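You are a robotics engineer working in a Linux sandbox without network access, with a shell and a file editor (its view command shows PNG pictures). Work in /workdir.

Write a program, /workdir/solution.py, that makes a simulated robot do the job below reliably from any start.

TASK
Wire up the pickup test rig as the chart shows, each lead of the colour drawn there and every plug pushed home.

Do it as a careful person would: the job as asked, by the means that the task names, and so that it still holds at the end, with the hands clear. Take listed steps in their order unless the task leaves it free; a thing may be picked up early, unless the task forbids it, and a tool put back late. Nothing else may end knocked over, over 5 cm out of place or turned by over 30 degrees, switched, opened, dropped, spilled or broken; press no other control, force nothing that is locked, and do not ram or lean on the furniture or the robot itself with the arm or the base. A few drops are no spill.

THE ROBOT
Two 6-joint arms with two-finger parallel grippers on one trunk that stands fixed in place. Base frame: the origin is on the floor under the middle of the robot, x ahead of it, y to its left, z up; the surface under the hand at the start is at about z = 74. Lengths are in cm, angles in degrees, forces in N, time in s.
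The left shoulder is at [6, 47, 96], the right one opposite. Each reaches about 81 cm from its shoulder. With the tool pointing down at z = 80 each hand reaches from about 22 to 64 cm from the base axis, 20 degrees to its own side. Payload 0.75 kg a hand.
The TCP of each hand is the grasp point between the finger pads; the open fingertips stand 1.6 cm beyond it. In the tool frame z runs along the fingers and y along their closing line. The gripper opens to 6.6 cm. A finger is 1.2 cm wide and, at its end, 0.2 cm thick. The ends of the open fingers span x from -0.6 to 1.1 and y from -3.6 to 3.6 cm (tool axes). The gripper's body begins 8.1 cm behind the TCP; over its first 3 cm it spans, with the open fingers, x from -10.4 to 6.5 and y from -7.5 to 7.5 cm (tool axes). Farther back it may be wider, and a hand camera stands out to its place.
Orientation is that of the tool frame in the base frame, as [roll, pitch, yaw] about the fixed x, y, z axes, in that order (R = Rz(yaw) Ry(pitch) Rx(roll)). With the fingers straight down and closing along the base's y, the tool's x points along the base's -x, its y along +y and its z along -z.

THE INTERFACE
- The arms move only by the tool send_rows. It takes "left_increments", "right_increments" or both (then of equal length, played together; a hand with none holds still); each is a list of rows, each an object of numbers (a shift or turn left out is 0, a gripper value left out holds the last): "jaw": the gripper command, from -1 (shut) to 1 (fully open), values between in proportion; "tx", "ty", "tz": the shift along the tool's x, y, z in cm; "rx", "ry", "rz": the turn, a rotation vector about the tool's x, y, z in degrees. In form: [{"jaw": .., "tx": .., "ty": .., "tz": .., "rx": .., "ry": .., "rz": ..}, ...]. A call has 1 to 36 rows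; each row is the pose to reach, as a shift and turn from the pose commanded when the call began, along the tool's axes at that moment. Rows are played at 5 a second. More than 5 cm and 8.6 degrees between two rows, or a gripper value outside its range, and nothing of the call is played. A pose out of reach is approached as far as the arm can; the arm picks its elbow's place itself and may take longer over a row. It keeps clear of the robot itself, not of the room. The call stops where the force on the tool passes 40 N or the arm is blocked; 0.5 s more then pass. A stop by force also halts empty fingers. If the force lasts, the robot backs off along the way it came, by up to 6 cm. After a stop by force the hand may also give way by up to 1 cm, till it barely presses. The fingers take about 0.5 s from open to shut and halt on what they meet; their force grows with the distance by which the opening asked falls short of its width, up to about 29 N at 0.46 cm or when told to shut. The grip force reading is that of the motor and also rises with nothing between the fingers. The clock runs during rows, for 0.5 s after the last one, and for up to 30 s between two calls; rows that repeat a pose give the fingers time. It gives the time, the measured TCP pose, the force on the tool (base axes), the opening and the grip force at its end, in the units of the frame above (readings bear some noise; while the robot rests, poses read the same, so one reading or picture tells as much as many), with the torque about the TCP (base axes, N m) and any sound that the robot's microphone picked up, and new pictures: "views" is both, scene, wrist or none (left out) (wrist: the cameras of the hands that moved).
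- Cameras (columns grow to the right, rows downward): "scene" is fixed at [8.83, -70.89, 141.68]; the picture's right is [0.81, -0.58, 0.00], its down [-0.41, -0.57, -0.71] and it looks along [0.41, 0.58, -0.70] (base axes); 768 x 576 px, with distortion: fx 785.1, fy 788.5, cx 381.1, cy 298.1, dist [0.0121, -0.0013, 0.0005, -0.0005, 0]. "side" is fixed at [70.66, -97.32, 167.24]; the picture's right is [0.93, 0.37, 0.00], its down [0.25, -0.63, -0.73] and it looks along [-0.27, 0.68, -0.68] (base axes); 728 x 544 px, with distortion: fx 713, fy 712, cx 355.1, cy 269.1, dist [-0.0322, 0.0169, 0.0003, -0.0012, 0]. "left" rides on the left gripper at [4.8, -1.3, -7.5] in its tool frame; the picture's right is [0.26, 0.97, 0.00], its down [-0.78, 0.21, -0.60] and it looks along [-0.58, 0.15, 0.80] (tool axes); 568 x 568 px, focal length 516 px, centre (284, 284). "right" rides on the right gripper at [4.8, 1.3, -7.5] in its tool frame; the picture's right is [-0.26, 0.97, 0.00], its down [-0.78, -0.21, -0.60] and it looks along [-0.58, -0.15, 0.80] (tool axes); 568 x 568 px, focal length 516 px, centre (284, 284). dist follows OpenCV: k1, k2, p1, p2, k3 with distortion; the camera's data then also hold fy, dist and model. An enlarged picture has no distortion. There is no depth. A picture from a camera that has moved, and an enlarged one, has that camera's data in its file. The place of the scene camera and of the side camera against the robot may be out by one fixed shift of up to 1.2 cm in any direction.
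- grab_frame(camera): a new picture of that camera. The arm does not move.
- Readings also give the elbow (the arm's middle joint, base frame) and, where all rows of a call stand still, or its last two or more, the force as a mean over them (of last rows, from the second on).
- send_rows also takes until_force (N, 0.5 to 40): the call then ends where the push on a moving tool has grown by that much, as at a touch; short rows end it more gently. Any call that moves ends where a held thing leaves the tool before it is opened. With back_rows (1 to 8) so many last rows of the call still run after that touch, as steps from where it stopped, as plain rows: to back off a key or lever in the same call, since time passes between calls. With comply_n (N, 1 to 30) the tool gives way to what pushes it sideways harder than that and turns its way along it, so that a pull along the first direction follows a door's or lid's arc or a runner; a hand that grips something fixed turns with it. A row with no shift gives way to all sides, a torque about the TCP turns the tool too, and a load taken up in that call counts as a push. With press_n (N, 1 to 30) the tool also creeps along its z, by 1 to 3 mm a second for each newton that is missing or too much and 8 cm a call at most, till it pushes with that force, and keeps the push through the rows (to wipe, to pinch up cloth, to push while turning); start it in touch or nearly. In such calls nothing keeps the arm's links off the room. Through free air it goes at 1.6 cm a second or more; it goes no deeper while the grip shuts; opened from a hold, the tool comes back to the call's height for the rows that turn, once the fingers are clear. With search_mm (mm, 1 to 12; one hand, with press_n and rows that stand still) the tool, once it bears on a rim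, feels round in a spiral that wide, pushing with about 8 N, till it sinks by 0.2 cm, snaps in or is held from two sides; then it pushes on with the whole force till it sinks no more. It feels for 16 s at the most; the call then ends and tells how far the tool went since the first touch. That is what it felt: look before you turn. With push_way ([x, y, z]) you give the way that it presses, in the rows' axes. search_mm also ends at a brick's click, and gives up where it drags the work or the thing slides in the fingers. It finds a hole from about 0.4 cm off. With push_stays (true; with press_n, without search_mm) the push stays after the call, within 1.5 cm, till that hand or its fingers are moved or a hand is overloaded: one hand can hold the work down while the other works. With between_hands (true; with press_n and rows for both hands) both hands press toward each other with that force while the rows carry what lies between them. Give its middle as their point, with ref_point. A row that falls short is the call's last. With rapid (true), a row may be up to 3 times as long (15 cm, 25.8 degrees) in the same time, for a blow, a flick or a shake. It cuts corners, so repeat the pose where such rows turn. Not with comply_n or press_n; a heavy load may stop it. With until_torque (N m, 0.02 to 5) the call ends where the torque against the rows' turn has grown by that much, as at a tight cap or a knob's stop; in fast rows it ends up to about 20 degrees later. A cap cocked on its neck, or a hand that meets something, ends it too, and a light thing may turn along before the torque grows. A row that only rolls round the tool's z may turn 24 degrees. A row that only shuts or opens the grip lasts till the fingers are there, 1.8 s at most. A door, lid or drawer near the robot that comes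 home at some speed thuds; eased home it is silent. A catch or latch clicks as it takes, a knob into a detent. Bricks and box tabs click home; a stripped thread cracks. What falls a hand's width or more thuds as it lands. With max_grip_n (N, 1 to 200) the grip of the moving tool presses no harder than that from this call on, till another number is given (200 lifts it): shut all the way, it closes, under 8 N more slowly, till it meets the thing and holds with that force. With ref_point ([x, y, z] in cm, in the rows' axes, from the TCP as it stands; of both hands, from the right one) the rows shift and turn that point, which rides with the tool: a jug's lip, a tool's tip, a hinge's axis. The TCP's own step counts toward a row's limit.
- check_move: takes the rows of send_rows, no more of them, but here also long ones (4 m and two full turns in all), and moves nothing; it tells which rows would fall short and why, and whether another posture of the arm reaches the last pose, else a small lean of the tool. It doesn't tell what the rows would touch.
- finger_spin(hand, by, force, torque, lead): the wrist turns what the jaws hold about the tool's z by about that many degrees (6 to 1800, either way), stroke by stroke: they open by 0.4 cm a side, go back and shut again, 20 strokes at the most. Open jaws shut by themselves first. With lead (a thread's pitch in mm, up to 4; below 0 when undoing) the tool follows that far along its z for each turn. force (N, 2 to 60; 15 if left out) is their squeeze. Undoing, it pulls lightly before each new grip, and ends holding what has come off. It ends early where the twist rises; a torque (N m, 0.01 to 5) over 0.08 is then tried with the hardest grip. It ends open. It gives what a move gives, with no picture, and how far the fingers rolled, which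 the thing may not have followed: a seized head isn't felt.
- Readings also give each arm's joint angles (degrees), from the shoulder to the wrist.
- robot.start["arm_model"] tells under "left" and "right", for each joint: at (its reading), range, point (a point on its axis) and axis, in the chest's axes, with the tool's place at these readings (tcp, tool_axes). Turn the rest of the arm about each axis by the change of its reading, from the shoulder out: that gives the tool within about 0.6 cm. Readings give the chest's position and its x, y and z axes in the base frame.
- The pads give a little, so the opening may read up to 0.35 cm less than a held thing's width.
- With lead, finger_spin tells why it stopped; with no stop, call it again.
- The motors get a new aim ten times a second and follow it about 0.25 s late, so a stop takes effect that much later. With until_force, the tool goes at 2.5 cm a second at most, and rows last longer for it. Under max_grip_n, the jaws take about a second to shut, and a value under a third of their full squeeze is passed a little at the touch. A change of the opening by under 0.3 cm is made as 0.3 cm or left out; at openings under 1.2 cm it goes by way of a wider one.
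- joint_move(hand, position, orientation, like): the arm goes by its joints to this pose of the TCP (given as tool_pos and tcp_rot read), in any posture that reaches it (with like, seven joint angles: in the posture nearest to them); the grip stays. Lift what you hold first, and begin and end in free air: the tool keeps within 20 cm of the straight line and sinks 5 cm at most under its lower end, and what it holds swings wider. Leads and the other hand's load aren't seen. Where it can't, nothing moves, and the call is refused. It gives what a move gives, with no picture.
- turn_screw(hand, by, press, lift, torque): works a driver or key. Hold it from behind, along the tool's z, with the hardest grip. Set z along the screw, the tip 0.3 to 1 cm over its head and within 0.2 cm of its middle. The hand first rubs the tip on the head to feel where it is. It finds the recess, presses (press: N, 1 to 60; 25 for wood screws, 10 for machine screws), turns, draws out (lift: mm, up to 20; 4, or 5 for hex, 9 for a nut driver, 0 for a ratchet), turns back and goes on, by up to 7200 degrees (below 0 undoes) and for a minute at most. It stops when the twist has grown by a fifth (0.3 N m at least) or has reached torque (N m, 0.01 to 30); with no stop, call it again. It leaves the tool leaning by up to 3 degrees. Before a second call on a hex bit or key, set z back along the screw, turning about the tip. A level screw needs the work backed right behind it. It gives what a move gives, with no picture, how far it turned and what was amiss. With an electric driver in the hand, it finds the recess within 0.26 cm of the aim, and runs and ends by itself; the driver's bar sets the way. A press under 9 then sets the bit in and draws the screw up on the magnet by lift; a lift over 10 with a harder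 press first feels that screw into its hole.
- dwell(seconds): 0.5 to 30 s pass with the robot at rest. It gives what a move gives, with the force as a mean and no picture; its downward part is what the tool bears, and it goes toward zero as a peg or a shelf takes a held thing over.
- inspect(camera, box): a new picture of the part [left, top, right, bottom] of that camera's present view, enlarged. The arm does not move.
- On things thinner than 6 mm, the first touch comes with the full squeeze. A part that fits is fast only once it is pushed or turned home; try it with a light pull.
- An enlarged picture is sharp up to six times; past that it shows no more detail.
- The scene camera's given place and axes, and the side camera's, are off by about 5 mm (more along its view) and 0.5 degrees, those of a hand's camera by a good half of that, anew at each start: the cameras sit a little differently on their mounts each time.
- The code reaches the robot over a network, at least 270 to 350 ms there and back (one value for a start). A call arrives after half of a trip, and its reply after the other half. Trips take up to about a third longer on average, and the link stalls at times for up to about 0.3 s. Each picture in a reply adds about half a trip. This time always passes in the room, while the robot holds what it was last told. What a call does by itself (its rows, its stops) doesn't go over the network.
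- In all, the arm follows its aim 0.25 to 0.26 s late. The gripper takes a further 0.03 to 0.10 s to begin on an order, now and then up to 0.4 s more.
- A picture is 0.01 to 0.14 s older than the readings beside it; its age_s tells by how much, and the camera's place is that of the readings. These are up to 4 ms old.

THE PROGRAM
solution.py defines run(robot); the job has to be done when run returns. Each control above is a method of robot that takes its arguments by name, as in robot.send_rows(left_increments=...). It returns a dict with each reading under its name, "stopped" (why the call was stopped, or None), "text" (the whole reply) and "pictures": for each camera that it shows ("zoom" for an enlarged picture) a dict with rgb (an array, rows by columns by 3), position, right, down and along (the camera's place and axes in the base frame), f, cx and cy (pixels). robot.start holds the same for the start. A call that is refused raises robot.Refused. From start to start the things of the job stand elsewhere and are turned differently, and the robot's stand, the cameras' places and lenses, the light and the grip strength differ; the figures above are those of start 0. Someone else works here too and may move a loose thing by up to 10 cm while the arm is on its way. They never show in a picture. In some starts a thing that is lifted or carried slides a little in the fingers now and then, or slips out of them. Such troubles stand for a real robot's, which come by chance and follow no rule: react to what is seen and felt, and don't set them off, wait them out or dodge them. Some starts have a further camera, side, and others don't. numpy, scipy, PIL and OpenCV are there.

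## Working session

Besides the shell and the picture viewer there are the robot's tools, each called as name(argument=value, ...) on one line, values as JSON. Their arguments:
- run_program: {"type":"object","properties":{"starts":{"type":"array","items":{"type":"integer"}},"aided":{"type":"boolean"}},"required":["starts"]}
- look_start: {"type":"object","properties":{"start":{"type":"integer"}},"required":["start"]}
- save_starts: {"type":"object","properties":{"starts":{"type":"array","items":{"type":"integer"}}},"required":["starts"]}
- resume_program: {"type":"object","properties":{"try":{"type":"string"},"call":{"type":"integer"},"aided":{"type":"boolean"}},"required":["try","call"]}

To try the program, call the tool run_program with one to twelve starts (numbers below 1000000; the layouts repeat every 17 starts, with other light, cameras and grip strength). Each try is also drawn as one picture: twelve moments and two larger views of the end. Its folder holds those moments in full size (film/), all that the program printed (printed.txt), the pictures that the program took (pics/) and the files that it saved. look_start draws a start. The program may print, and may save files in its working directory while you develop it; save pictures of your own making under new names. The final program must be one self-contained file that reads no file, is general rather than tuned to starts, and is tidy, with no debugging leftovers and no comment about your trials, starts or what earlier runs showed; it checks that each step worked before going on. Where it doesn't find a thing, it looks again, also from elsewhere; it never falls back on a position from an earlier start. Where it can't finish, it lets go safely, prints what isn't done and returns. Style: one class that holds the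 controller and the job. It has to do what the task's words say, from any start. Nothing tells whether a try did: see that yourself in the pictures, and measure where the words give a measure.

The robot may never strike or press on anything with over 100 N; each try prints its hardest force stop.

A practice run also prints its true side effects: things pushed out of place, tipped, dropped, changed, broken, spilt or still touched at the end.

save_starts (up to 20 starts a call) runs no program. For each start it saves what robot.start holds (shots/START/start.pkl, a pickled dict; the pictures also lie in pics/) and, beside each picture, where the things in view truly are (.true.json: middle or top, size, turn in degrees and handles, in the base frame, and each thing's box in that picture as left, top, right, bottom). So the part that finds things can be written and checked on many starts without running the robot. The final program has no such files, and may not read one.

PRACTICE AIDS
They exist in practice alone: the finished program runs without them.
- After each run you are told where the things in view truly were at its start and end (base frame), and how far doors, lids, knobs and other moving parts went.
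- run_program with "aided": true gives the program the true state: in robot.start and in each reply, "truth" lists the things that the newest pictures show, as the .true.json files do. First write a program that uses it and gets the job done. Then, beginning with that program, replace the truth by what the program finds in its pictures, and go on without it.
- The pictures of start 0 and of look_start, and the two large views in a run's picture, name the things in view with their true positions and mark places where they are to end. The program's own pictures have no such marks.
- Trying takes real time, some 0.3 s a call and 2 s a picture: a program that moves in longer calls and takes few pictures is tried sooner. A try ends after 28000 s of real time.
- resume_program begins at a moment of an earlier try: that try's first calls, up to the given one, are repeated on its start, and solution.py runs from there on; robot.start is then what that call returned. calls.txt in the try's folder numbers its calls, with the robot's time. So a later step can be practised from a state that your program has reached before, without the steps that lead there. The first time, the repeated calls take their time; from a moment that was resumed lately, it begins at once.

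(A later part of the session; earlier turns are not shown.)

```bash
cd /workdir/src; sed -n 420,700p c_class.py
```

```text
        self.bear(hand, self.place(hand, self.arms[hand].q, aim - UP * .3, TABLE_GRASP), TABLE_GRASP, -3 * UP)
        self.shut(hand, 'plug', plug)
        self.ease(hand)
        say('  closed', self.arms[hand].width, 'opening', width, 'at', self.at(hand, TABLE_GRASP) - aim, 'tilt', tilt_of(self.arms[hand].plug.axis))  #dev
        self.shift(hand, UP * max(TOP + 9 - aim[2], 3), pace=2.5)
        self.check(hand)

    def options(self, plugs):
        """The ways to pick the lead up, with their costs. Plugs that lie alone and have not been tried are best."""
        for plug, hand in product(plugs, SIDE):
            crowd = sum(2 * max(0, 2.6 - length(plug.middle - other.middle)) for other in plugs if other is not plug)
            tries = sum(length(plug.middle - p) < 1.2 for p in self.lead.tried)
            cost = self.hold_for(hand, plug)[0] + crowd + 4 * tries - 15 * plug.score
            if cost < np.inf:
                yield SimpleNamespace(cost=cost, tries=tries, hand=hand, plug=plug)

    def fetch(self):
        """Looks for the lead, first where it is likeliest to be, and picks it up."""
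        lead, options = self.lead, []
        searches = [partial(self.search_table, hand, out) for hand in (lead.side, OTHER[lead.side]) for out in (27, 38)]
        searches.insert(0 if lead.carried else 2, self.search_rig)
        for search in searches:
            plugs = search()
            say('  found', [(p.middle, p.axis, round(p.score, 2)) for p in plugs])  #dev
            options += self.options(plugs)
            if any(not option.tries and option.plug.score > .56 for option in options):
                break
        if not options:
            raise RuntimeError('no loose plug is within reach')
        best = min(options, key=lambda option: option.cost)
        say('  option', round(best.cost, 1), best.plug.middle, best.hand)  #dev
        lead.tried.append(best.plug.middle)
        if len(lead.tried) == 1:
            self.lanes[best.hand] = best.plug.middle[0]
        self.make_way(best.hand, best.plug.middle)
        self.pick(best.hand, best.plug)

    # ------------------------------------------------------------ from hand to hand

    def plugs_in_air(self, hand, aim, spread, ceiling):
        """Looks from two sides for plugs that hang within about spread of the aim."""
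        views = []
        for azimuth in (-42 * SIDE[hand], -78 * SIDE[hand]):
            R = lean(azimuth, TILT)
            p = self.within_reach(hand, R, aim - heading(azimuth) * (4 + 1.35 * spread))
            views.append(self.look(hand, self.goto(hand, R, p, width=OPEN, hold=3, views='wrist')))
        points = grid(aim, (spread + 1, spread + 1, spread), .3)
        axes = [-UP] + [axis for axis in ALL_AXES if 20 < slant_of(axis) < 100]
        plugs = find_plugs(views, self.lead.colour, points[(points[:, 2] > TOP + 3) & (points[:, 2] < ceiling)], axes, .45)
        for plug in plugs:
            plug.views = views
        say('  hanging', [v.n for v in views], [(p.middle - aim, p.axis, round(p.score, 2)) for p in plugs])  #dev
        return plugs

    def hanging_plug(self, hand, guess, spread, ceiling):
        """Finds the plug that hangs near the guess, in ever wider searches. A wide one is followed by a closer look,
        by which time a swinging lead has come to rest."""
        for more in (0, 3, 6):
            plugs = self.plugs_in_air(hand, guess + UP * more, spread + more, ceiling)
            if plugs and spread + more > 3:
                plugs = self.plugs_in_air(hand, plugs[0].middle, 3, ceiling)
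            if plugs:
                return plugs[0]
        raise RuntimeError('no plug hangs there')

    def carrying(self, hand):
        """The orientation in which a hand carries its end of the lead."""
        arm = self.arms[hand]
        return lean(FACING[hand], min(tilt_of(arm.plug.axis), 95) if arm.grasp == 'plug' else CORD_TILT)

    def aloft(self, hand):
        """Where a hand holds its plug so that the other one hangs free above the rig."""
        return np.array([self.rig[0] - 7, 5 * SIDE[hand], 121 if self.arms[hand].grasp == 'plug' else 113])

    def dangle(self, hand):
        """A hand lifts the lead by one end till it hangs free. Gives the plug that the other hand sees at the lower
        end."""
        arm, top = self.arms[hand], self.aloft(hand)
        p = self.at(hand, arm.plug.middle)
        via = [(*p[:2], max(p[2], 100)), (min(p[0], self.rig[0] + 6), p[1], max(p[2], top[2] - 4))]
        self.lead.carried = True
        self.goto(hand, self.carrying(hand), top, arm.plug.middle, via)
        self.check(hand)
        return self.hanging_plug(OTHER[hand], np.array([top[0] + 4, 3.5 * SIDE[hand], 100]), 6, top[2] - 4)

    def side_for(self, hand, p, point, axis, frame):
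        """The azimuth to come from to p, with the orientation that frame gives for it. A plug that hangs aslant is
        to point to one side."""
        azimuths = FACING[hand] + np.arange(-50, 91, 10) * SIDE[hand]
        for azimuth in sorted(azimuths, key=lambda a: max(abs(axis @ heading(a)), .2) + abs(a - FACING[hand]) / 300):
            if all(self.solve(hand, frame(azimuth), p - heading(azimuth) * back, point) is not None for back in (0, 7)):
                return azimuth
        return FACING[hand]

    def hand_cord(self):
        """The worker lifts the lead by one end, and the helper pinches the cord above the other plug, where it runs
        steeply upward."""
        helper, plug = self.lead.helper, self.dangle(self.lead.worker)
        cord = follow_cord(plug.views, self.lead.colour, plug)[2:]
        p = cord[1 + np.minimum(np.diff(cord[:, 2]), 1).argmax()]
        azimuth = self.side_for(helper, p, PINCH, plug.axis, partial(lean, tilt=CORD_TILT))
        R = lean(azimuth, CORD_TILT)
        say('  pinch', p, 'kink', ramp(slant_of(plug.axis), 15, 45), 'azimuth', azimuth, p - plug.middle)  #dev
        self.goto(helper, R, p - heading(azimuth) * 6, PINCH)
        self.goto(helper, R, p, PINCH, pace=2)
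        self.settle(helper, p, PINCH, .3)
        self.shut(helper, 'cord', plug)
        back = -heading(FACING[helper])
        self.goto(helper, self.carrying(helper), p + back * 7 + UP * 8, PINCH, [p + back * 6], hold=2)
        self.check(helper)

    def take(self, plug, azimuth, slant=0):
        """The worker takes a hanging plug, with the hand rolled aside by at least this slant. The body holds well
        only by its flats, so fingers that meet its corners come again from another side."""
        worker, aim = self.lead.worker, plug.middle - plug.axis * .2
        ways = azimuth - np.array([30, 20, 10]) * SIDE[worker]
        first = next((a for a in ways if self.solve(worker, taking(plug.axis, a, slant), aim) is not None), azimuth)
        for way in (first, first + 50 * SIDE[worker]):
            R = taking(plug.axis, way, slant)
            self.grip(worker, 3.6)
            self.goto(worker, R, aim - heading(way) * 3.5)
            self.goto(worker, R, aim, pace=1.5)
            self.settle(worker, aim, GRASP, .15, 3)
            self.shut(worker, 'plug', plug)
            say('  take', int((way - azimuth) * SIDE[worker]), self.arms[worker].width, self.look(worker).n)  #dev
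            if self.arms[worker].width < .8 or 1.03 < self.arms[worker].width < 1.185:
                break
        self.check(worker)

    def take_first(self):
        """The helper lifts the lead by one end, and the worker takes the plug at the other, rolled so that the top
        of its hand passes the cord."""
        worker, helper = self.lead.worker, self.lead.helper
        self.make_way(helper, np.r_[self.rig[0], 0, TOP])
        plug = self.dangle(helper)
        self.take(plug, self.side_for(worker, plug.middle, GRASP, plug.axis, partial(taking, plug.axis, slant=18)), 18)

    def take_second(self, first, second):
        """The worker takes the plug that hangs right below the helper's fingers, and the helper lets go. This is
        done on that side of the first socket from which the way to the second twists the cord least. The helper
        points a little toward the first socket, which keeps the cord out of the worker's way."""
        worker, helper, arm = self.lead.worker, self.lead.helper, self.arms[self.lead.helper]
        inward = SOCKETS[second][0] < SOCKETS[first][0]
        place = self.socket(first) + (-7 if inward else 8, 0, 13)
        azimuths = FACING[helper] - SIDE[helper] * np.arange(0 if inward else 40, -1, -10)
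        for _ in range(2):
            frames = [upright(arm.plug.axis, azimuth) for azimuth in azimuths]
            R = next((R for R in frames if self.solve(helper, R, place, arm.plug.middle) is not None), frames[-1])
            p = self.within_reach(helper, R, place, arm.plug.middle)
            self.goto(helper, R, p, arm.plug.middle)
            self.check(helper)
            plug = self.hanging_plug(worker, p, 3, p[2] + 9)
            if slant_of(plug.axis) < 18:
                break
            tool = self.tool(helper)
            arm.plug = SimpleNamespace(middle=moved(inverse(tool), plug.middle), axis=plug.axis @ tool[:3, :3])
        self.take(plug, FACING[worker])
        self.let_go(helper)

    def let_down(self, giver):
        """One hand lets go of its end of the lead, near where that will hang from the other."""
        places = {OTHER[giver]: self.aloft(OTHER[giver]) - UP * 3, giver: self.aloft(giver) * LEVEL + UP * 102}
        paths = {}
        with suppress(RuntimeError):
            for hand, p in places.items():
                point = self.arms[hand].plug.middle
                via = [self.at(hand, point) + (0, 4 * SIDE[hand], 5)]
                paths[hand] = self.path(hand, self.carrying(hand), p, point, via)
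            self.travel(paths, pace=2.5)
        self.let_go(giver)

    # ------------------------------------------------------------ plugging in

    def approaches(self, hand, name):
        """The azimuths to come from, and how good each is: clear of plugs and the robot, with the wrist bent."""
        socket, scores = self.socket(name), {}
        others = np.reshape([self.socket(other) - socket for other in self.holes if other != name], (-1, 3))
        for azimuth in azimuth_of(socket - SHOULDER[hand]) + np.arange(-60, 61, 5):
            R = lean(azimuth, TILT)
            qs = [self.solve(hand, R, socket + UP * z, near=NEUTRAL, reach=59.6) for z in (BODY, 8)]
            if all(q is not None for q in qs):
                back, aside = -others @ heading(azimuth), abs(others @ heading(azimuth + 90))
                room = (aside - np.minimum(2.2 + back / 4, 4.4))[abs(back - 7) < 9].min(initial=2)
                free = min(self.clearance(moved(self.tool(hand, qs[0]), HAND)), 1) + min(platform_gap(hand, qs[0]), 2.5)
                bend = min(30, *(abs(q[4]) for q in qs))
                scores[azimuth] = 10 * room + 6 * free + bend / 3 - abs(azimuth - FACING[hand]) / 15
        return scores

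    def approach(self, hand, name):
        scores = self.approaches(hand, name)
        if not scores:
            raise RuntimeError(f'the {hand} hand does not reach {name}')
        say('  approach', name, max(scores, key=scores.get), max(scores.values()))  #dev
        return max(scores, key=scores.get)

    def find_tip(self, hand, socket, azimuth):
        """Lowers the plug toward the socket and sees how it sits in the fingers. Gives its tip in the tool frame,
        and the last view."""
        arm, colour = self.arms[hand], self.lead.colour
        for _ in range(3):
            before, R = arm.plug, upright(arm.plug.axis, azimuth)
            tip = before.middle + before.axis * (BODY + PIN[colour])
            views = [self.look(hand, self.goto(hand, R, socket + UP * z, tip, pace=2.5, hold=2, views='wrist'))
                     for z in (4.8, 3.1, 1.6)]
            self.check(hand)
            plug = held_plug(views[::-1], colour, before)
            say('  in hand', views[-1].n, plug.middle, 'was', before.middle, 'tilt', tilt_of(plug.axis), tilt_of(before.axis), plug.score)  #dev
            if -18 < tilt_of(plug.axis) - TILT < 13:
                arm.plug = SimpleNamespace(middle=plug.middle, axis=unit(plug.axis * [1, 0, 1]))
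                if abs(tilt_of(plug.axis) - tilt_of(before.axis)) < 7:
                    return plug.middle + plug.axis * (BODY + PIN[colour]), views[-1]
            self.shift(hand, UP * 9)
        arm.askew = True
        raise RuntimeError('the plug has turned in the fingers')

    def stroke(self, hand, p, tip, wrist, touch=True):
        """Goes up and comes down on p with the wrist still. The three big joints slide all the way, so that their
        friction is known and the tip lands where it should. Gives where it got to."""
        arm = self.arms[hand]
        q = self.place(hand, np.r_[arm.q[:3], wrist.q], p, tip)
        above = self.place(hand, q, p + UP * 1.2, tip)
        run_up = above - DOWNWARD * [.9, 2.4, 2.2, 0, 0, 0]
        path = [above + (above - q) * .7, run_up, run_up, *np.linspace(run_up, above, 4)[1:],
                *np.linspace(above, q, 4)[1:]]
        if touch:
            path += list(np.linspace(q, self.place(hand, q, p - UP * .35, tip) + strain(hand, q, tip, -4 * UP), 5)[1:])
        path = path + np.r_[(sag(hand, q) + arm.bias + DOWNWARD * FRICTION)[:3], wrist.command - wrist.q]
        self.steer(hand, [(arm.command + path[0] + (above - q) * .7) / 2, *path])
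        arm.way[:3] = DOWNWARD[:3]
        if not touch:
            arm.bias[:3] += (q - arm.q)[:3].clip(-1, 1)
        return self.at(hand, tip)

    def find_hole(self, hand, socket, tip, azimuth):
        """Sets the tip down beside the hole, sees the way from there, and feels for the hole. Gives it, or None."""
        arm, R = self.arms[hand], upright(self.arms[hand].plug.axis, azimuth)
        along = unit(R @ (tip - arm.mounts[0][:3, 3]) * LEVEL)
        across = np.cross(UP, along)
        self.loc = loc = lambda e: np.array([e @ along, e @ across, e[2]])  #dev
        aim = socket + across * .9 * SIDE[hand]
        self.goto(hand, R, aim + UP * 1.8, tip, pace=2)
        wrist = SimpleNamespace(q=arm.q[3:], command=arm.command[3:])
        for _ in range(2):
            if length(self.stroke(hand, aim + UP, tip, wrist, False) - aim - UP) < .4:
                break
        for _ in range(3):
            p = self.stroke(hand, aim, tip, wrist)
            if p[2] > aim[2] - .3:
                break
            aim[2] = p[2]
        view = self.look(hand)
        seen_tip = moved(view.tool, tip)
        hole, drift = p + hit(view, hole_pixel(view, socket), seen_tip[2]) - seen_tip, (aim - p) * LEVEL * .7
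        say('  ref', view.n, 'stroke err', loc(p - aim), 'hole', loc(hole - socket), 'seen', loc(hit(view, hole_pixel(view, socket), TOP) - socket))  #dev
        if abs(hole[2] - socket[2]) > .8:
            return None
        cells = grid((0, 0, 0), (.8, .5, 0), .04)
        odds = (1 + (cells[:, 0] / .2) ** 2 + (cells[:, 1] / .1) ** 2) ** -2.5
        cells = hole + cells @ [along, across, UP]
        near = np.exp(-.5 * (length(cells[:, None] - cells) / .12) ** 2)
        for k in range(6):
            aim = cells[(near @ odds).argmax()]
            p = self.stroke(hand, aim + drift, tip, wrist)
            say('  try', loc(aim - hole)[:2], 'got', loc(p - hole))  #dev
            if .07 < hole[2] - p[2] < .22:
                self.press(hand, p, tip, self.tool(hand)[:3, :3], -5 * UP)
            self.check(hand)
            if hole[2] - self.at(hand, tip)[2] >= .22:
                return np.r_[self.at(hand, tip)[:2], hole[2]]
            odds *= 1 - .85 * np.exp(-(length((cells - p) * LEVEL) / .11) ** 4)
            drift = drift + (aim - p) * LEVEL * max(.3, 1 / (k + 2))
        return None

    def press(self, hand, hole, point, R, force, **options):
        """Pushes with this force over the hole, with a slow to and fro that gets the joints past their friction."""
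        q = self.solve(hand, R, np.r_[hole[:2], self.at(hand, point)[2]], point, reach=59.98, gap=-2)
        if q is None or abs(q - self.arms[hand].q).max() > 30:
            return None
        rest = q + sag(hand, q) + self.arms[hand].bias + strain(hand, q, point, force)
        swing = (DOWNWARD * FRICTION + strain(hand, q, point, 4 * R[:, 2])) * -np.sign(force[2])
        reply = self.steer(hand, [rest + swing * k for k in (-.5, -1, -1, -.3, .3, .6, .8, 1)], **options); say('   press', -force[2], 'tilt', tilt_of(-UP @ R), self.loc(self.at(hand, point) - hole), 'F', self.loc(np.array(self.reading[hand + '_contact_force'])), self.arms[hand].width); return reply  #dev
```

```bash
cd /workdir/src; sed -n 700,962p c_class.py; cat d_dev.py x_yel.py x_sab.py x_full.py
```

```text
        reply = self.steer(hand, [rest + swing * k for k in (-.5, -1, -1, -.3, .3, .6, .8, 1)], **options); say('   press', -force[2], 'tilt', tilt_of(-UP @ R), self.loc(self.at(hand, point) - hole), 'F', self.loc(np.array(self.reading[hand + '_contact_force'])), self.arms[hand].width); return reply  #dev
        return self.steer(hand, [rest + swing * k for k in (-.5, -1, -1, -.3, .3, .6, .8, 1)], **options)

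    def push(self, hand, hole, tip, R, force, rock, roll, **options):
        """Pushes the plug down, with the hand turned about its tip. A long pin leans less than a short one."""
        rock = min(rock / PIN[self.lead.colour], 66 - slant_of(R[:, 2]))
        R = turn(np.cross(R[:, 1], UP) * roll * SIDE[hand] - R[:, 1] * rock) @ R
        return self.press(hand, hole, tip, R, -force * UP, **options)

    def push_home(self, hand, hole, tip, R):
        """Goes through the pushes till the plug snaps in, or the hand has slid too deep or off the hole."""
        with suppress(RuntimeError):
            for push in HOME_PUSHES:
                self.push(hand, hole, tip, R, *push)
                if self.snapped:
                    self.push(hand, hole, tip, R, *push)
                off = self.at(hand, tip) - hole
                if self.snapped or -off[2] > PIN[self.lead.colour] + .15 or length(off * LEVEL) > .7:
                    break
        self.ease(hand)

    def draw_out(self, hand, point, R, height):
        """Pulls, harder and harder, till a point of the tool has risen to this height."""
        start = self.at(hand, point)
        for force in PULLS:
            self.press(hand, start, point, R, UP * force)
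            if self.at(hand, point)[2] > height:
                self.ease(hand)
                self.shift(hand, UP * 3)
                return self.check(hand)
        self.ease(hand)
        raise RuntimeError('the plug is stuck')

    def push_by_sleeve(self, hand, hole, R):
        """Takes the plug by its sleeve, so that the fingertips bear on the end of its body, and pushes."""
        height, self.arms[hand].grasp = 2 * BODY + .95, None
        for _ in range(3):
            self.grip(hand, 2)
            self.goto(hand, R, hole + UP * (height + .5), CORNER, pace=1.5)
            self.settle(hand, hole + UP * height, CORNER, .1)
            width = self.grip(hand, 0)
            say('  sleeve', height, width, self.look(hand).n)  #dev
            if .4 < width < .8:
                tip = CORNER - R[2] * (2 * BODY + PIN[self.lead.colour] - .3)
                self.push(hand, hole, tip, R, *FIRST_PUSHES[0])
                return self.push_home(hand, hole, tip, R)
            height += .45 if width > .8 else -.35 if width > .3 else -.55

    def begin(self, hand, hole, tip, R, view):
        """Pushes lightly. Tells whether the pin went into the hole, rather than the plug through the fingers."""
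        for push in FIRST_PUSHES:
            after = self.look(hand, self.push(hand, hole, tip, R, *push, views='wrist'))
            shift = 0 if self.snapped else plug_shift(view, after, self.arms[hand].plug)
            say('   shift', shift, self.nview)  #dev
            if shift > 8:
                break
            if self.snapped or hole[2] - self.at(hand, tip)[2] > PIN[self.lead.colour] - .8:
                return True
        return False

    def enter(self, hand, name, azimuth):
        """Gets the pin well into the socket's hole. Gives the plug's tip and the tool's orientation. What the hole
        is off along the camera's line of sight is an error of the tip, which the camera can't tell."""
        socket = self.socket(name)
        for _ in range(3):
            tip, view = self.find_tip(hand, socket, azimuth)
            hole = self.find_hole(hand, socket, tip, azimuth)
            if hole is None:
                say('  NO ENTRY')  #dev
                self.shift(hand, UP * 3)
                continue
            R, sight = self.tool(hand)[:3, :3], unit(tip - view.mount[:3, 3])
            error = sight * ((hole - socket) @ R @ sight)
            self.holes[name], tip = hole - R @ error, tip - error
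            if self.begin(hand, self.holes[name], tip, R, view):
                return tip, R
            say('  SHALLOW')  #dev
            self.draw_out(hand, tip, R, self.holes[name][2] + .2)
            del self.holes[name]
        self.arms[hand].askew = True
        raise RuntimeError(f'the plug does not go into {name}')

    def carry(self, hand, socket, azimuth):
        """A hand takes its plug to above the socket, while the other keeps its end of the lead out of the way."""
        arm, other = self.arms[hand], OTHER[hand]
        helped, R = bool(self.arms[other].grasp), upright(arm.plug.axis, azimuth)
        paths = {hand: self.path(hand, R, socket + UP * 7, via=[socket + UP * (24 if helped else 12)])}
        if helped:
            R = self.carrying(other)
            p = self.within_reach(other, R, socket + heading(-105 * SIDE[hand]) * 9 + UP * 19, PINCH)
            paths[other] = self.path(other, R, p, PINCH, [p + UP * 10])
        arm.askew = helped
        self.travel(paths)
        say('  carried', self.at(hand) - socket - UP * 7, [self.reading[h + '_contact_force'] for h in paths])  #dev
        if length(self.at(hand) - socket - UP * 7) > 2:
            raise RuntimeError('the cord is caught')
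        arm.askew = False
        if helped:
            self.check(other)

    def plug_in(self, hand, name):
        """A hand puts its plug into this socket and pushes it home."""
        socket, azimuth = self.socket(name), self.approach(hand, name)
        self.carry(hand, socket, azimuth)
        self.snapped = False
        tip, R = self.enter(hand, name, azimuth)
        self.push_home(hand, self.holes[name], tip, R)
        say('  corner', self.at(hand, CORNER)[2] - self.holes[name][2])  #dev
        R, back = lean(azimuth, TILT), -heading(azimuth)
        for _ in range(2):
            if not self.snapped:
                self.push_by_sleeve(hand, self.holes[name], R)
        if not self.snapped:
            raise RuntimeError(f'the plug does not snap into {name}')
        self.home.add(name)
        self.arms[hand].grasp = None
        self.grip(hand, 2.2)
        self.shift(hand, UP * 4 + back * 4, pace=2)
        self.goto(hand, R, socket + UP * 13 + back * 10)
        if self.arms[OTHER[hand]].grasp != 'cord':
            self.shift(hand, UP * 15 + back * 2)

    def unplug(self, name):
        """The worker draws the plug out of this socket again, and keeps it."""
        hand, hole = self.lead.worker, self.holes[name]
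        azimuth, middle = self.approach(hand, name), hole + UP * (BODY if name in self.home else BODY + .5)
        R, back, aim = lean(azimuth, TILT), -heading(azimuth), middle + UP * .15
        self.withdraw(hand)
        if all(socket in self.holes for socket in self.lead.sockets):
            self.withdraw(OTHER[hand])
        self.goto(hand, R, aim + (UP + back) * 3, via=[aim + UP * 26 + back * 3], near=NEUTRAL, turned_at=.6, width=3)
        self.goto(hand, R, aim, pace=1.5)
        self.settle(hand, aim, GRASP, .1)
        self.home.discard(name)
        self.shut(hand, 'plug', SimpleNamespace(middle=middle, axis=-UP))
        self.lead.carried = True
        if self.arms[hand].width > .8:
            self.draw_out(hand, GRASP, R, aim[2] + PIN[self.lead.colour])
        del self.holes[name]
        self.check(hand)

    # ------------------------------------------------------------ the job

    def next_step(self):
        """Does what has to come next, by what the sockets and the hands hold. A helper that holds a plug well puts
        it in itself. A lead whose second plug has got away is taken out again by its first one."""
        lead = self.lead
        worker, helper = self.arms[lead.worker], self.arms[lead.helper]
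        taken = [name for name in lead.sockets if name in self.holes]
        free = [name for name in lead.sockets if name not in taken]
        proud = [name for name in taken if name not in self.home]
        say(' step', lead.colour, taken, proud, worker.grasp, helper.grasp, 'call', self.calls, 't', self.reading['time']); self.dump()  #dev
        if proud or (taken and not worker.grasp and not helper.grasp):
            self.unplug((proud or taken)[0])
        elif taken and not worker.grasp and helper.grasp == 'cord':
            self.take_second(*taken, *free)
        elif taken:
            hand = lead.worker if worker.grasp else lead.helper
            if self.arms[hand].askew:
                self.withdraw(hand)
            else:
                self.plug_in(hand, *free)
        elif not worker.grasp and not helper.grasp:
            self.fetch()
        elif not worker.grasp:
            self.take_first()
        elif not helper.grasp:
            self.hand_cord()
        elif helper.grasp == 'plug' and (helper.askew or not self.approaches(lead.helper, free[1])):
            self.let_down(lead.helper)
        elif worker.askew:
            self.let_down(lead.worker)
        else:
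            self.plug_in(lead.worker, free[0])

    def regroup(self):
        """After a step went wrong: finds out what the hands still hold, and gets the empty ones out of the way."""
        for hand, arm in self.arms.items():
            with suppress(RuntimeError, self.robot.Refused):
                self.check(hand)
            if not arm.grasp:
                with suppress(RuntimeError, self.robot.Refused):
                    self.withdraw(hand)

    def lay(self, hand):
        """Lays the lead that hangs from this hand out beside the rig, where one has been taken away."""
        x, y, z = self.lanes.get(hand, self.rig[0]), self.rig[1], self.at(hand)[2]
        R, far, near = lean(FACING[hand], 30), y + 36 * SIDE[hand], y + 24 * SIDE[hand]
        low = self.within_reach(hand, R, np.array([x, near, TABLE + 3]))
        self.goto(hand, R, low, via=[(x, far, z), (x, far, TABLE + 22)], turned_at=.5)

    def put_down(self):
        """Lets go of the lead close above the table, or above the rig if one end of it is in a socket."""
        lead = self.lead
        loose, lead.carried = not any(name in self.holes for name in lead.sockets), False
        with suppress(RuntimeError, self.robot.Refused):
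            if loose and all(arm.grasp for arm in self.arms.values()):
                self.let_down(lead.worker)
        for hand, arm in self.arms.items():
            with suppress(RuntimeError, self.robot.Refused):
                if arm.grasp and loose:
                    self.lay(hand)
                elif arm.grasp:
                    self.shift(hand, UP * (TOP + 8 - self.at(hand)[2]))
            with suppress(RuntimeError, self.robot.Refused):
                self.withdraw(hand)

    def wire(self, colour, first, second, side):
        """Puts in one lead. The worker does the plugging; it is the hand on the lead's side if that reaches."""
        worker = side if self.approaches(side, first) and self.approaches(side, second) else OTHER[side]
        self.lead = SimpleNamespace(colour=colour, sockets=(first, second), side=side, worker=worker,
                                    helper=OTHER[worker], carried=False, tried=[])
        self.resumed()  #dev
        say('==', self.lead, 't', self.reading['time'])  #dev
        troubles = []
        while not self.home >= {first, second}:
            try:
                self.next_step()
            except (RuntimeError, self.robot.Refused) as trouble:
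                print(f'{colour} lead: {trouble}')
                say('FAIL', trouble, 'call', self.calls, [arm.width for arm in self.arms.values()]); self.shot()  #dev
                troubles.append(str(trouble)[:40])
                self.regroup()
                if len(troubles) == 12:
                    return self.put_down()
                if troubles.count(troubles[-1]) % 3 == 0:
                    self.put_down()
        self.shot()  #dev

    def check_rig(self):
        """Looks for sockets that have lost their plug."""
        sightings = dict.fromkeys(self.holes, 0)
        for view in self.views_of_rig():
            spots = empty_sockets(view, self.rig)
            places = hit(view, spots[spots[:, 2] > 2.5, :2], TOP)
            for name in sightings:
                sightings[name] += (length(places - self.socket(name)) < .5).any()
        say('check', sum(sightings.values()), [name for name in sightings if sightings[name]])  #dev
        self.holes = {name: hole for name, hole in self.holes.items() if sightings[name] < 2}
        self.home &= set(self.holes)

    def work(self):
        try:
            self.prepare()
            for _ in range(2):
                for colour, first, second, side in CHART:
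                    if not self.home >= {first, second}:
                        self.wire(colour, first, second, side)
                self.check_rig()
                if self.home == set(SOCKETS):
                    break
        except (RuntimeError, self.robot.Refused) as trouble:
            print(f'stopped: {trouble}')
        for hand in SIDE:
            with suppress(RuntimeError, self.robot.Refused):
                self.withdraw(hand)
        for name in SOCKETS:
            if name not in self.home:
                print(f'not done: {name} has no plug pushed home')


def run(robot):
    Wiring(robot).work()


# ---- development only
import pickle, os, re, time, copy
np.set_printoptions(precision=2, suppress=True, linewidth=200)
def say(*a):
    t=re.sub(r'np\.(?:float|int)\d+\(([^)]*)\)',r'\1',' '.join(map(str,a))); t=re.sub(r'array\((\[[^]]*\])\)',r'\1',t); t=re.sub(r'(\.\d\d)\d+',r'\1',t); t=re.sub(r'(?<=\S) +',' ',t).replace('[ ','[').replace(' ,',',')
    with open('say.txt','a') as f: print(t,file=f)
class Dev(Wiring):
    STATE=('arms','rig','holes','home','lead','lanes')
    SHOTS=True
    def __init__(s,robot):
        s.log=[('start',{},s.strip(robot.start))]; s.calls=0; s.nview=0; s.nshot=0; s.fixed={}; s.old=None; s.truth=robot.start.get('truth')
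        s.loc=lambda e:e
        for h in SIDE:
            if h not in robot.start.setdefault('pictures',{}): robot.start['pictures'][h]=robot.grab_frame(camera=h)['pictures'][h]; s.calls+=1
        Wiring.__init__(s,robot)
    def strip(s,o):
        o=dict(o); o['pictures']={c:{k:v for k,v in p.items() if k!='rgb'} for c,p in o.get('pictures',{}).items()}; return o
    def call(s,name,**k):
        try: o=Wiring.call(s,name,**k)
        except s.robot.Refused as e: s.calls+=1; raise
        s.calls+=1; s.log.append((name,k,s.strip(o)))
        if o.get('truth'): s.truth=o['truth']
        if 'time' in o:
            odd=[l[:110] for l in o['text'].split('\n') if 'reach' in l or not l.startswith(('left','right','time','chest','stops so','truth'))]
            if odd and name!='joint_move': say('   TEXT',odd)
        return o
    def keep(s,v,hand):
        s.nview+=1; v.n=s.nview; v.hand=hand; os.makedirs('views',exist_ok=True)
        pickle.dump(dict(v.__dict__,rgb=None,call=s.calls,truth=s.truth),open(f'views/{v.n:03d}.pkl','wb')); cv2.imwrite(f'views/{v.n:03d}.png',v.rgb[:,:,::-1])
    def dump(s):
        d={k:getattr(s,k) for k in s.STATE}; d['arms']={h:SimpleNamespace(**dict(a.__dict__,sightings=[],mounts=a.mounts[:1]+a.mounts[-30:])) for h,a in s.arms.items()}; d['calls']=s.calls
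        os.makedirs('states',exist_ok=True); pickle.dump(d,open(f'states/{s.calls:04d}.pkl','wb'))
    def restore(s,f):
        d=pickle.load(open(f,'rb')); s.calls+=d.pop('calls'); s.__dict__.update(d); s.read(s.robot.start); s.old=s.lead; s.prepare=lambda:None
    def resumed(s):
        if s.old is not None and s.old.sockets==s.lead.sockets: s.lead=s.old; s.old=None
    def save(s): pickle.dump(s.log,open('log.pkl','wb'))
    def shot(s,p=None,half=26,cam='side'):
        if not s.SHOTS: return
        p=np.r_[s.rig,86] if p is None else p
        if cam not in s.fixed:
            try: s.fixed[cam]=make_view(s.call('grab_frame',camera=cam)['pictures'][cam])
            except s.robot.Refused: s.fixed[cam]=None
        if s.fixed[cam] is None: return s.shot(p,half,'scene')
        v=s.fixed[cam]; uv=project(v,p); r=half*v.f[0]/length(p-v.T[:3,3]); H,W=v.rgb.shape[:2]; r=min(r,H/2-1)
        uv=np.clip(uv,r,[W-r,H-r]); im=s.call('inspect',camera=cam,box=[int(x) for x in (*(uv-r),*(uv+r))])['pictures']['zoom']['rgb']
        s.nshot+=1; os.makedirs('shots',exist_ok=True); cv2.imwrite(f'shots/{s.nshot:03d}.png',cv2.resize(im[:,:,::-1],(640,640),interpolation=cv2.INTER_AREA)); say('  shot',s.nshot)
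    MOST=4; fails=0
    def regroup(s):
        s.fails+=1
        if s.fails>s.MOST: raise KeyboardInterrupt
        Wiring.regroup(s)
    def work(s):
        try: Wiring.work(s)
        except KeyboardInterrupt: say('CAPPED')
FULL=list(CHART)
class X(Dev):
    def check_rig(s): s.home=set(SOCKETS)
    def plug_in(s,hand,name):
        s.shot(); Dev.plug_in(s,hand,name)
    def wire(s,colour,first,second,side):
        s.force=s.both and Dev.approaches(s,OTHER[side],first) and Dev.approaches(s,OTHER[side],second)
        s.side=side; s.choosing=True
        Dev.wire(s,colour,first,second,side)
    def resumed(s): s.choosing=False
    def approaches(s,hand,name):
        if s.choosing and s.force and hand==s.side: return {}
        return Dev.approaches(s,hand,name)
def run(robot):
    s=X(robot); n=int(re.search(r'start(\d+)',os.getcwd()).group(1)); s.both=n%17!=2
    CHART[:]=FULL[:1] if n%17==2 else [FULL[k] for k in (0,3,4)]
    try: s.work(); say('home',len(s.home),s.reading['time'])
    finally: s.save()
import inspect, random
class Sab(Dev):
    KINDS='ABCDEF'; SHARE=.4
    def wire(s,*a):
        s.armed=s.rng.choice(s.KINDS) if s.rng.random()<s.SHARE else None
        return Dev.wire(s,*a)
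    def play(s,commands,width=None,hold=1,**options):
        n=len(next(iter(commands.values()))); victim=None
        if getattr(s,'armed',None) and n>3:
            st=[f.function for f in inspect.stack(0)[1:6]]; L=s.lead; taken=any(x in s.holes for x in L.sockets); k=s.armed
            if k=='A' and st[:3]==['travel','goto','dangle']: victim=next(iter(commands))
            if k in 'BC' and st[:2]==['travel','carry'] and not taken: victim=L.worker if k=='B' else L.helper
            if k=='D' and st[:3]==['travel','goto','take_second'] and taken and L.helper in commands: victim=L.helper
            if k=='E' and st[:2]==['travel','carry'] and taken: victim=L.worker
            if k=='F' and st[:3]==['travel','shift','pick']: victim=next(iter(commands))
        if victim and s.arms[victim].grasp:
            k=max(1,int(s.rng.uniform(.2,.95)*n)); say('SABOTAGE',s.armed,victim,k,n,'call',s.calls); s.armed=None
            Dev.play(s,{h:p[:k] for h,p in commands.items()},width,0)
            s.grip(victim,3.5); s.grip(victim,3.5); s.grip(victim,0)
            if s.arms[victim].grasp=='plug' or s.rng.random()<.5: raise RuntimeError('let go on purpose')
            commands={h:p[k:] for h,p in commands.items()}
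        return Dev.play(s,commands,width,hold,**options)
def run(robot):
    s=Sab(robot); s.rng=random.Random(int(sum(robot.start['left_tool_pos'])*100)+SEED)
    try: s.work(); say('home',len(s.home),s.reading['time'])
    finally: s.save()
SEED=1
def run(robot):
    s=Dev(robot)
    try: s.work(); say('home',len(s.home),s.reading['time'])
    finally: s.save()
```

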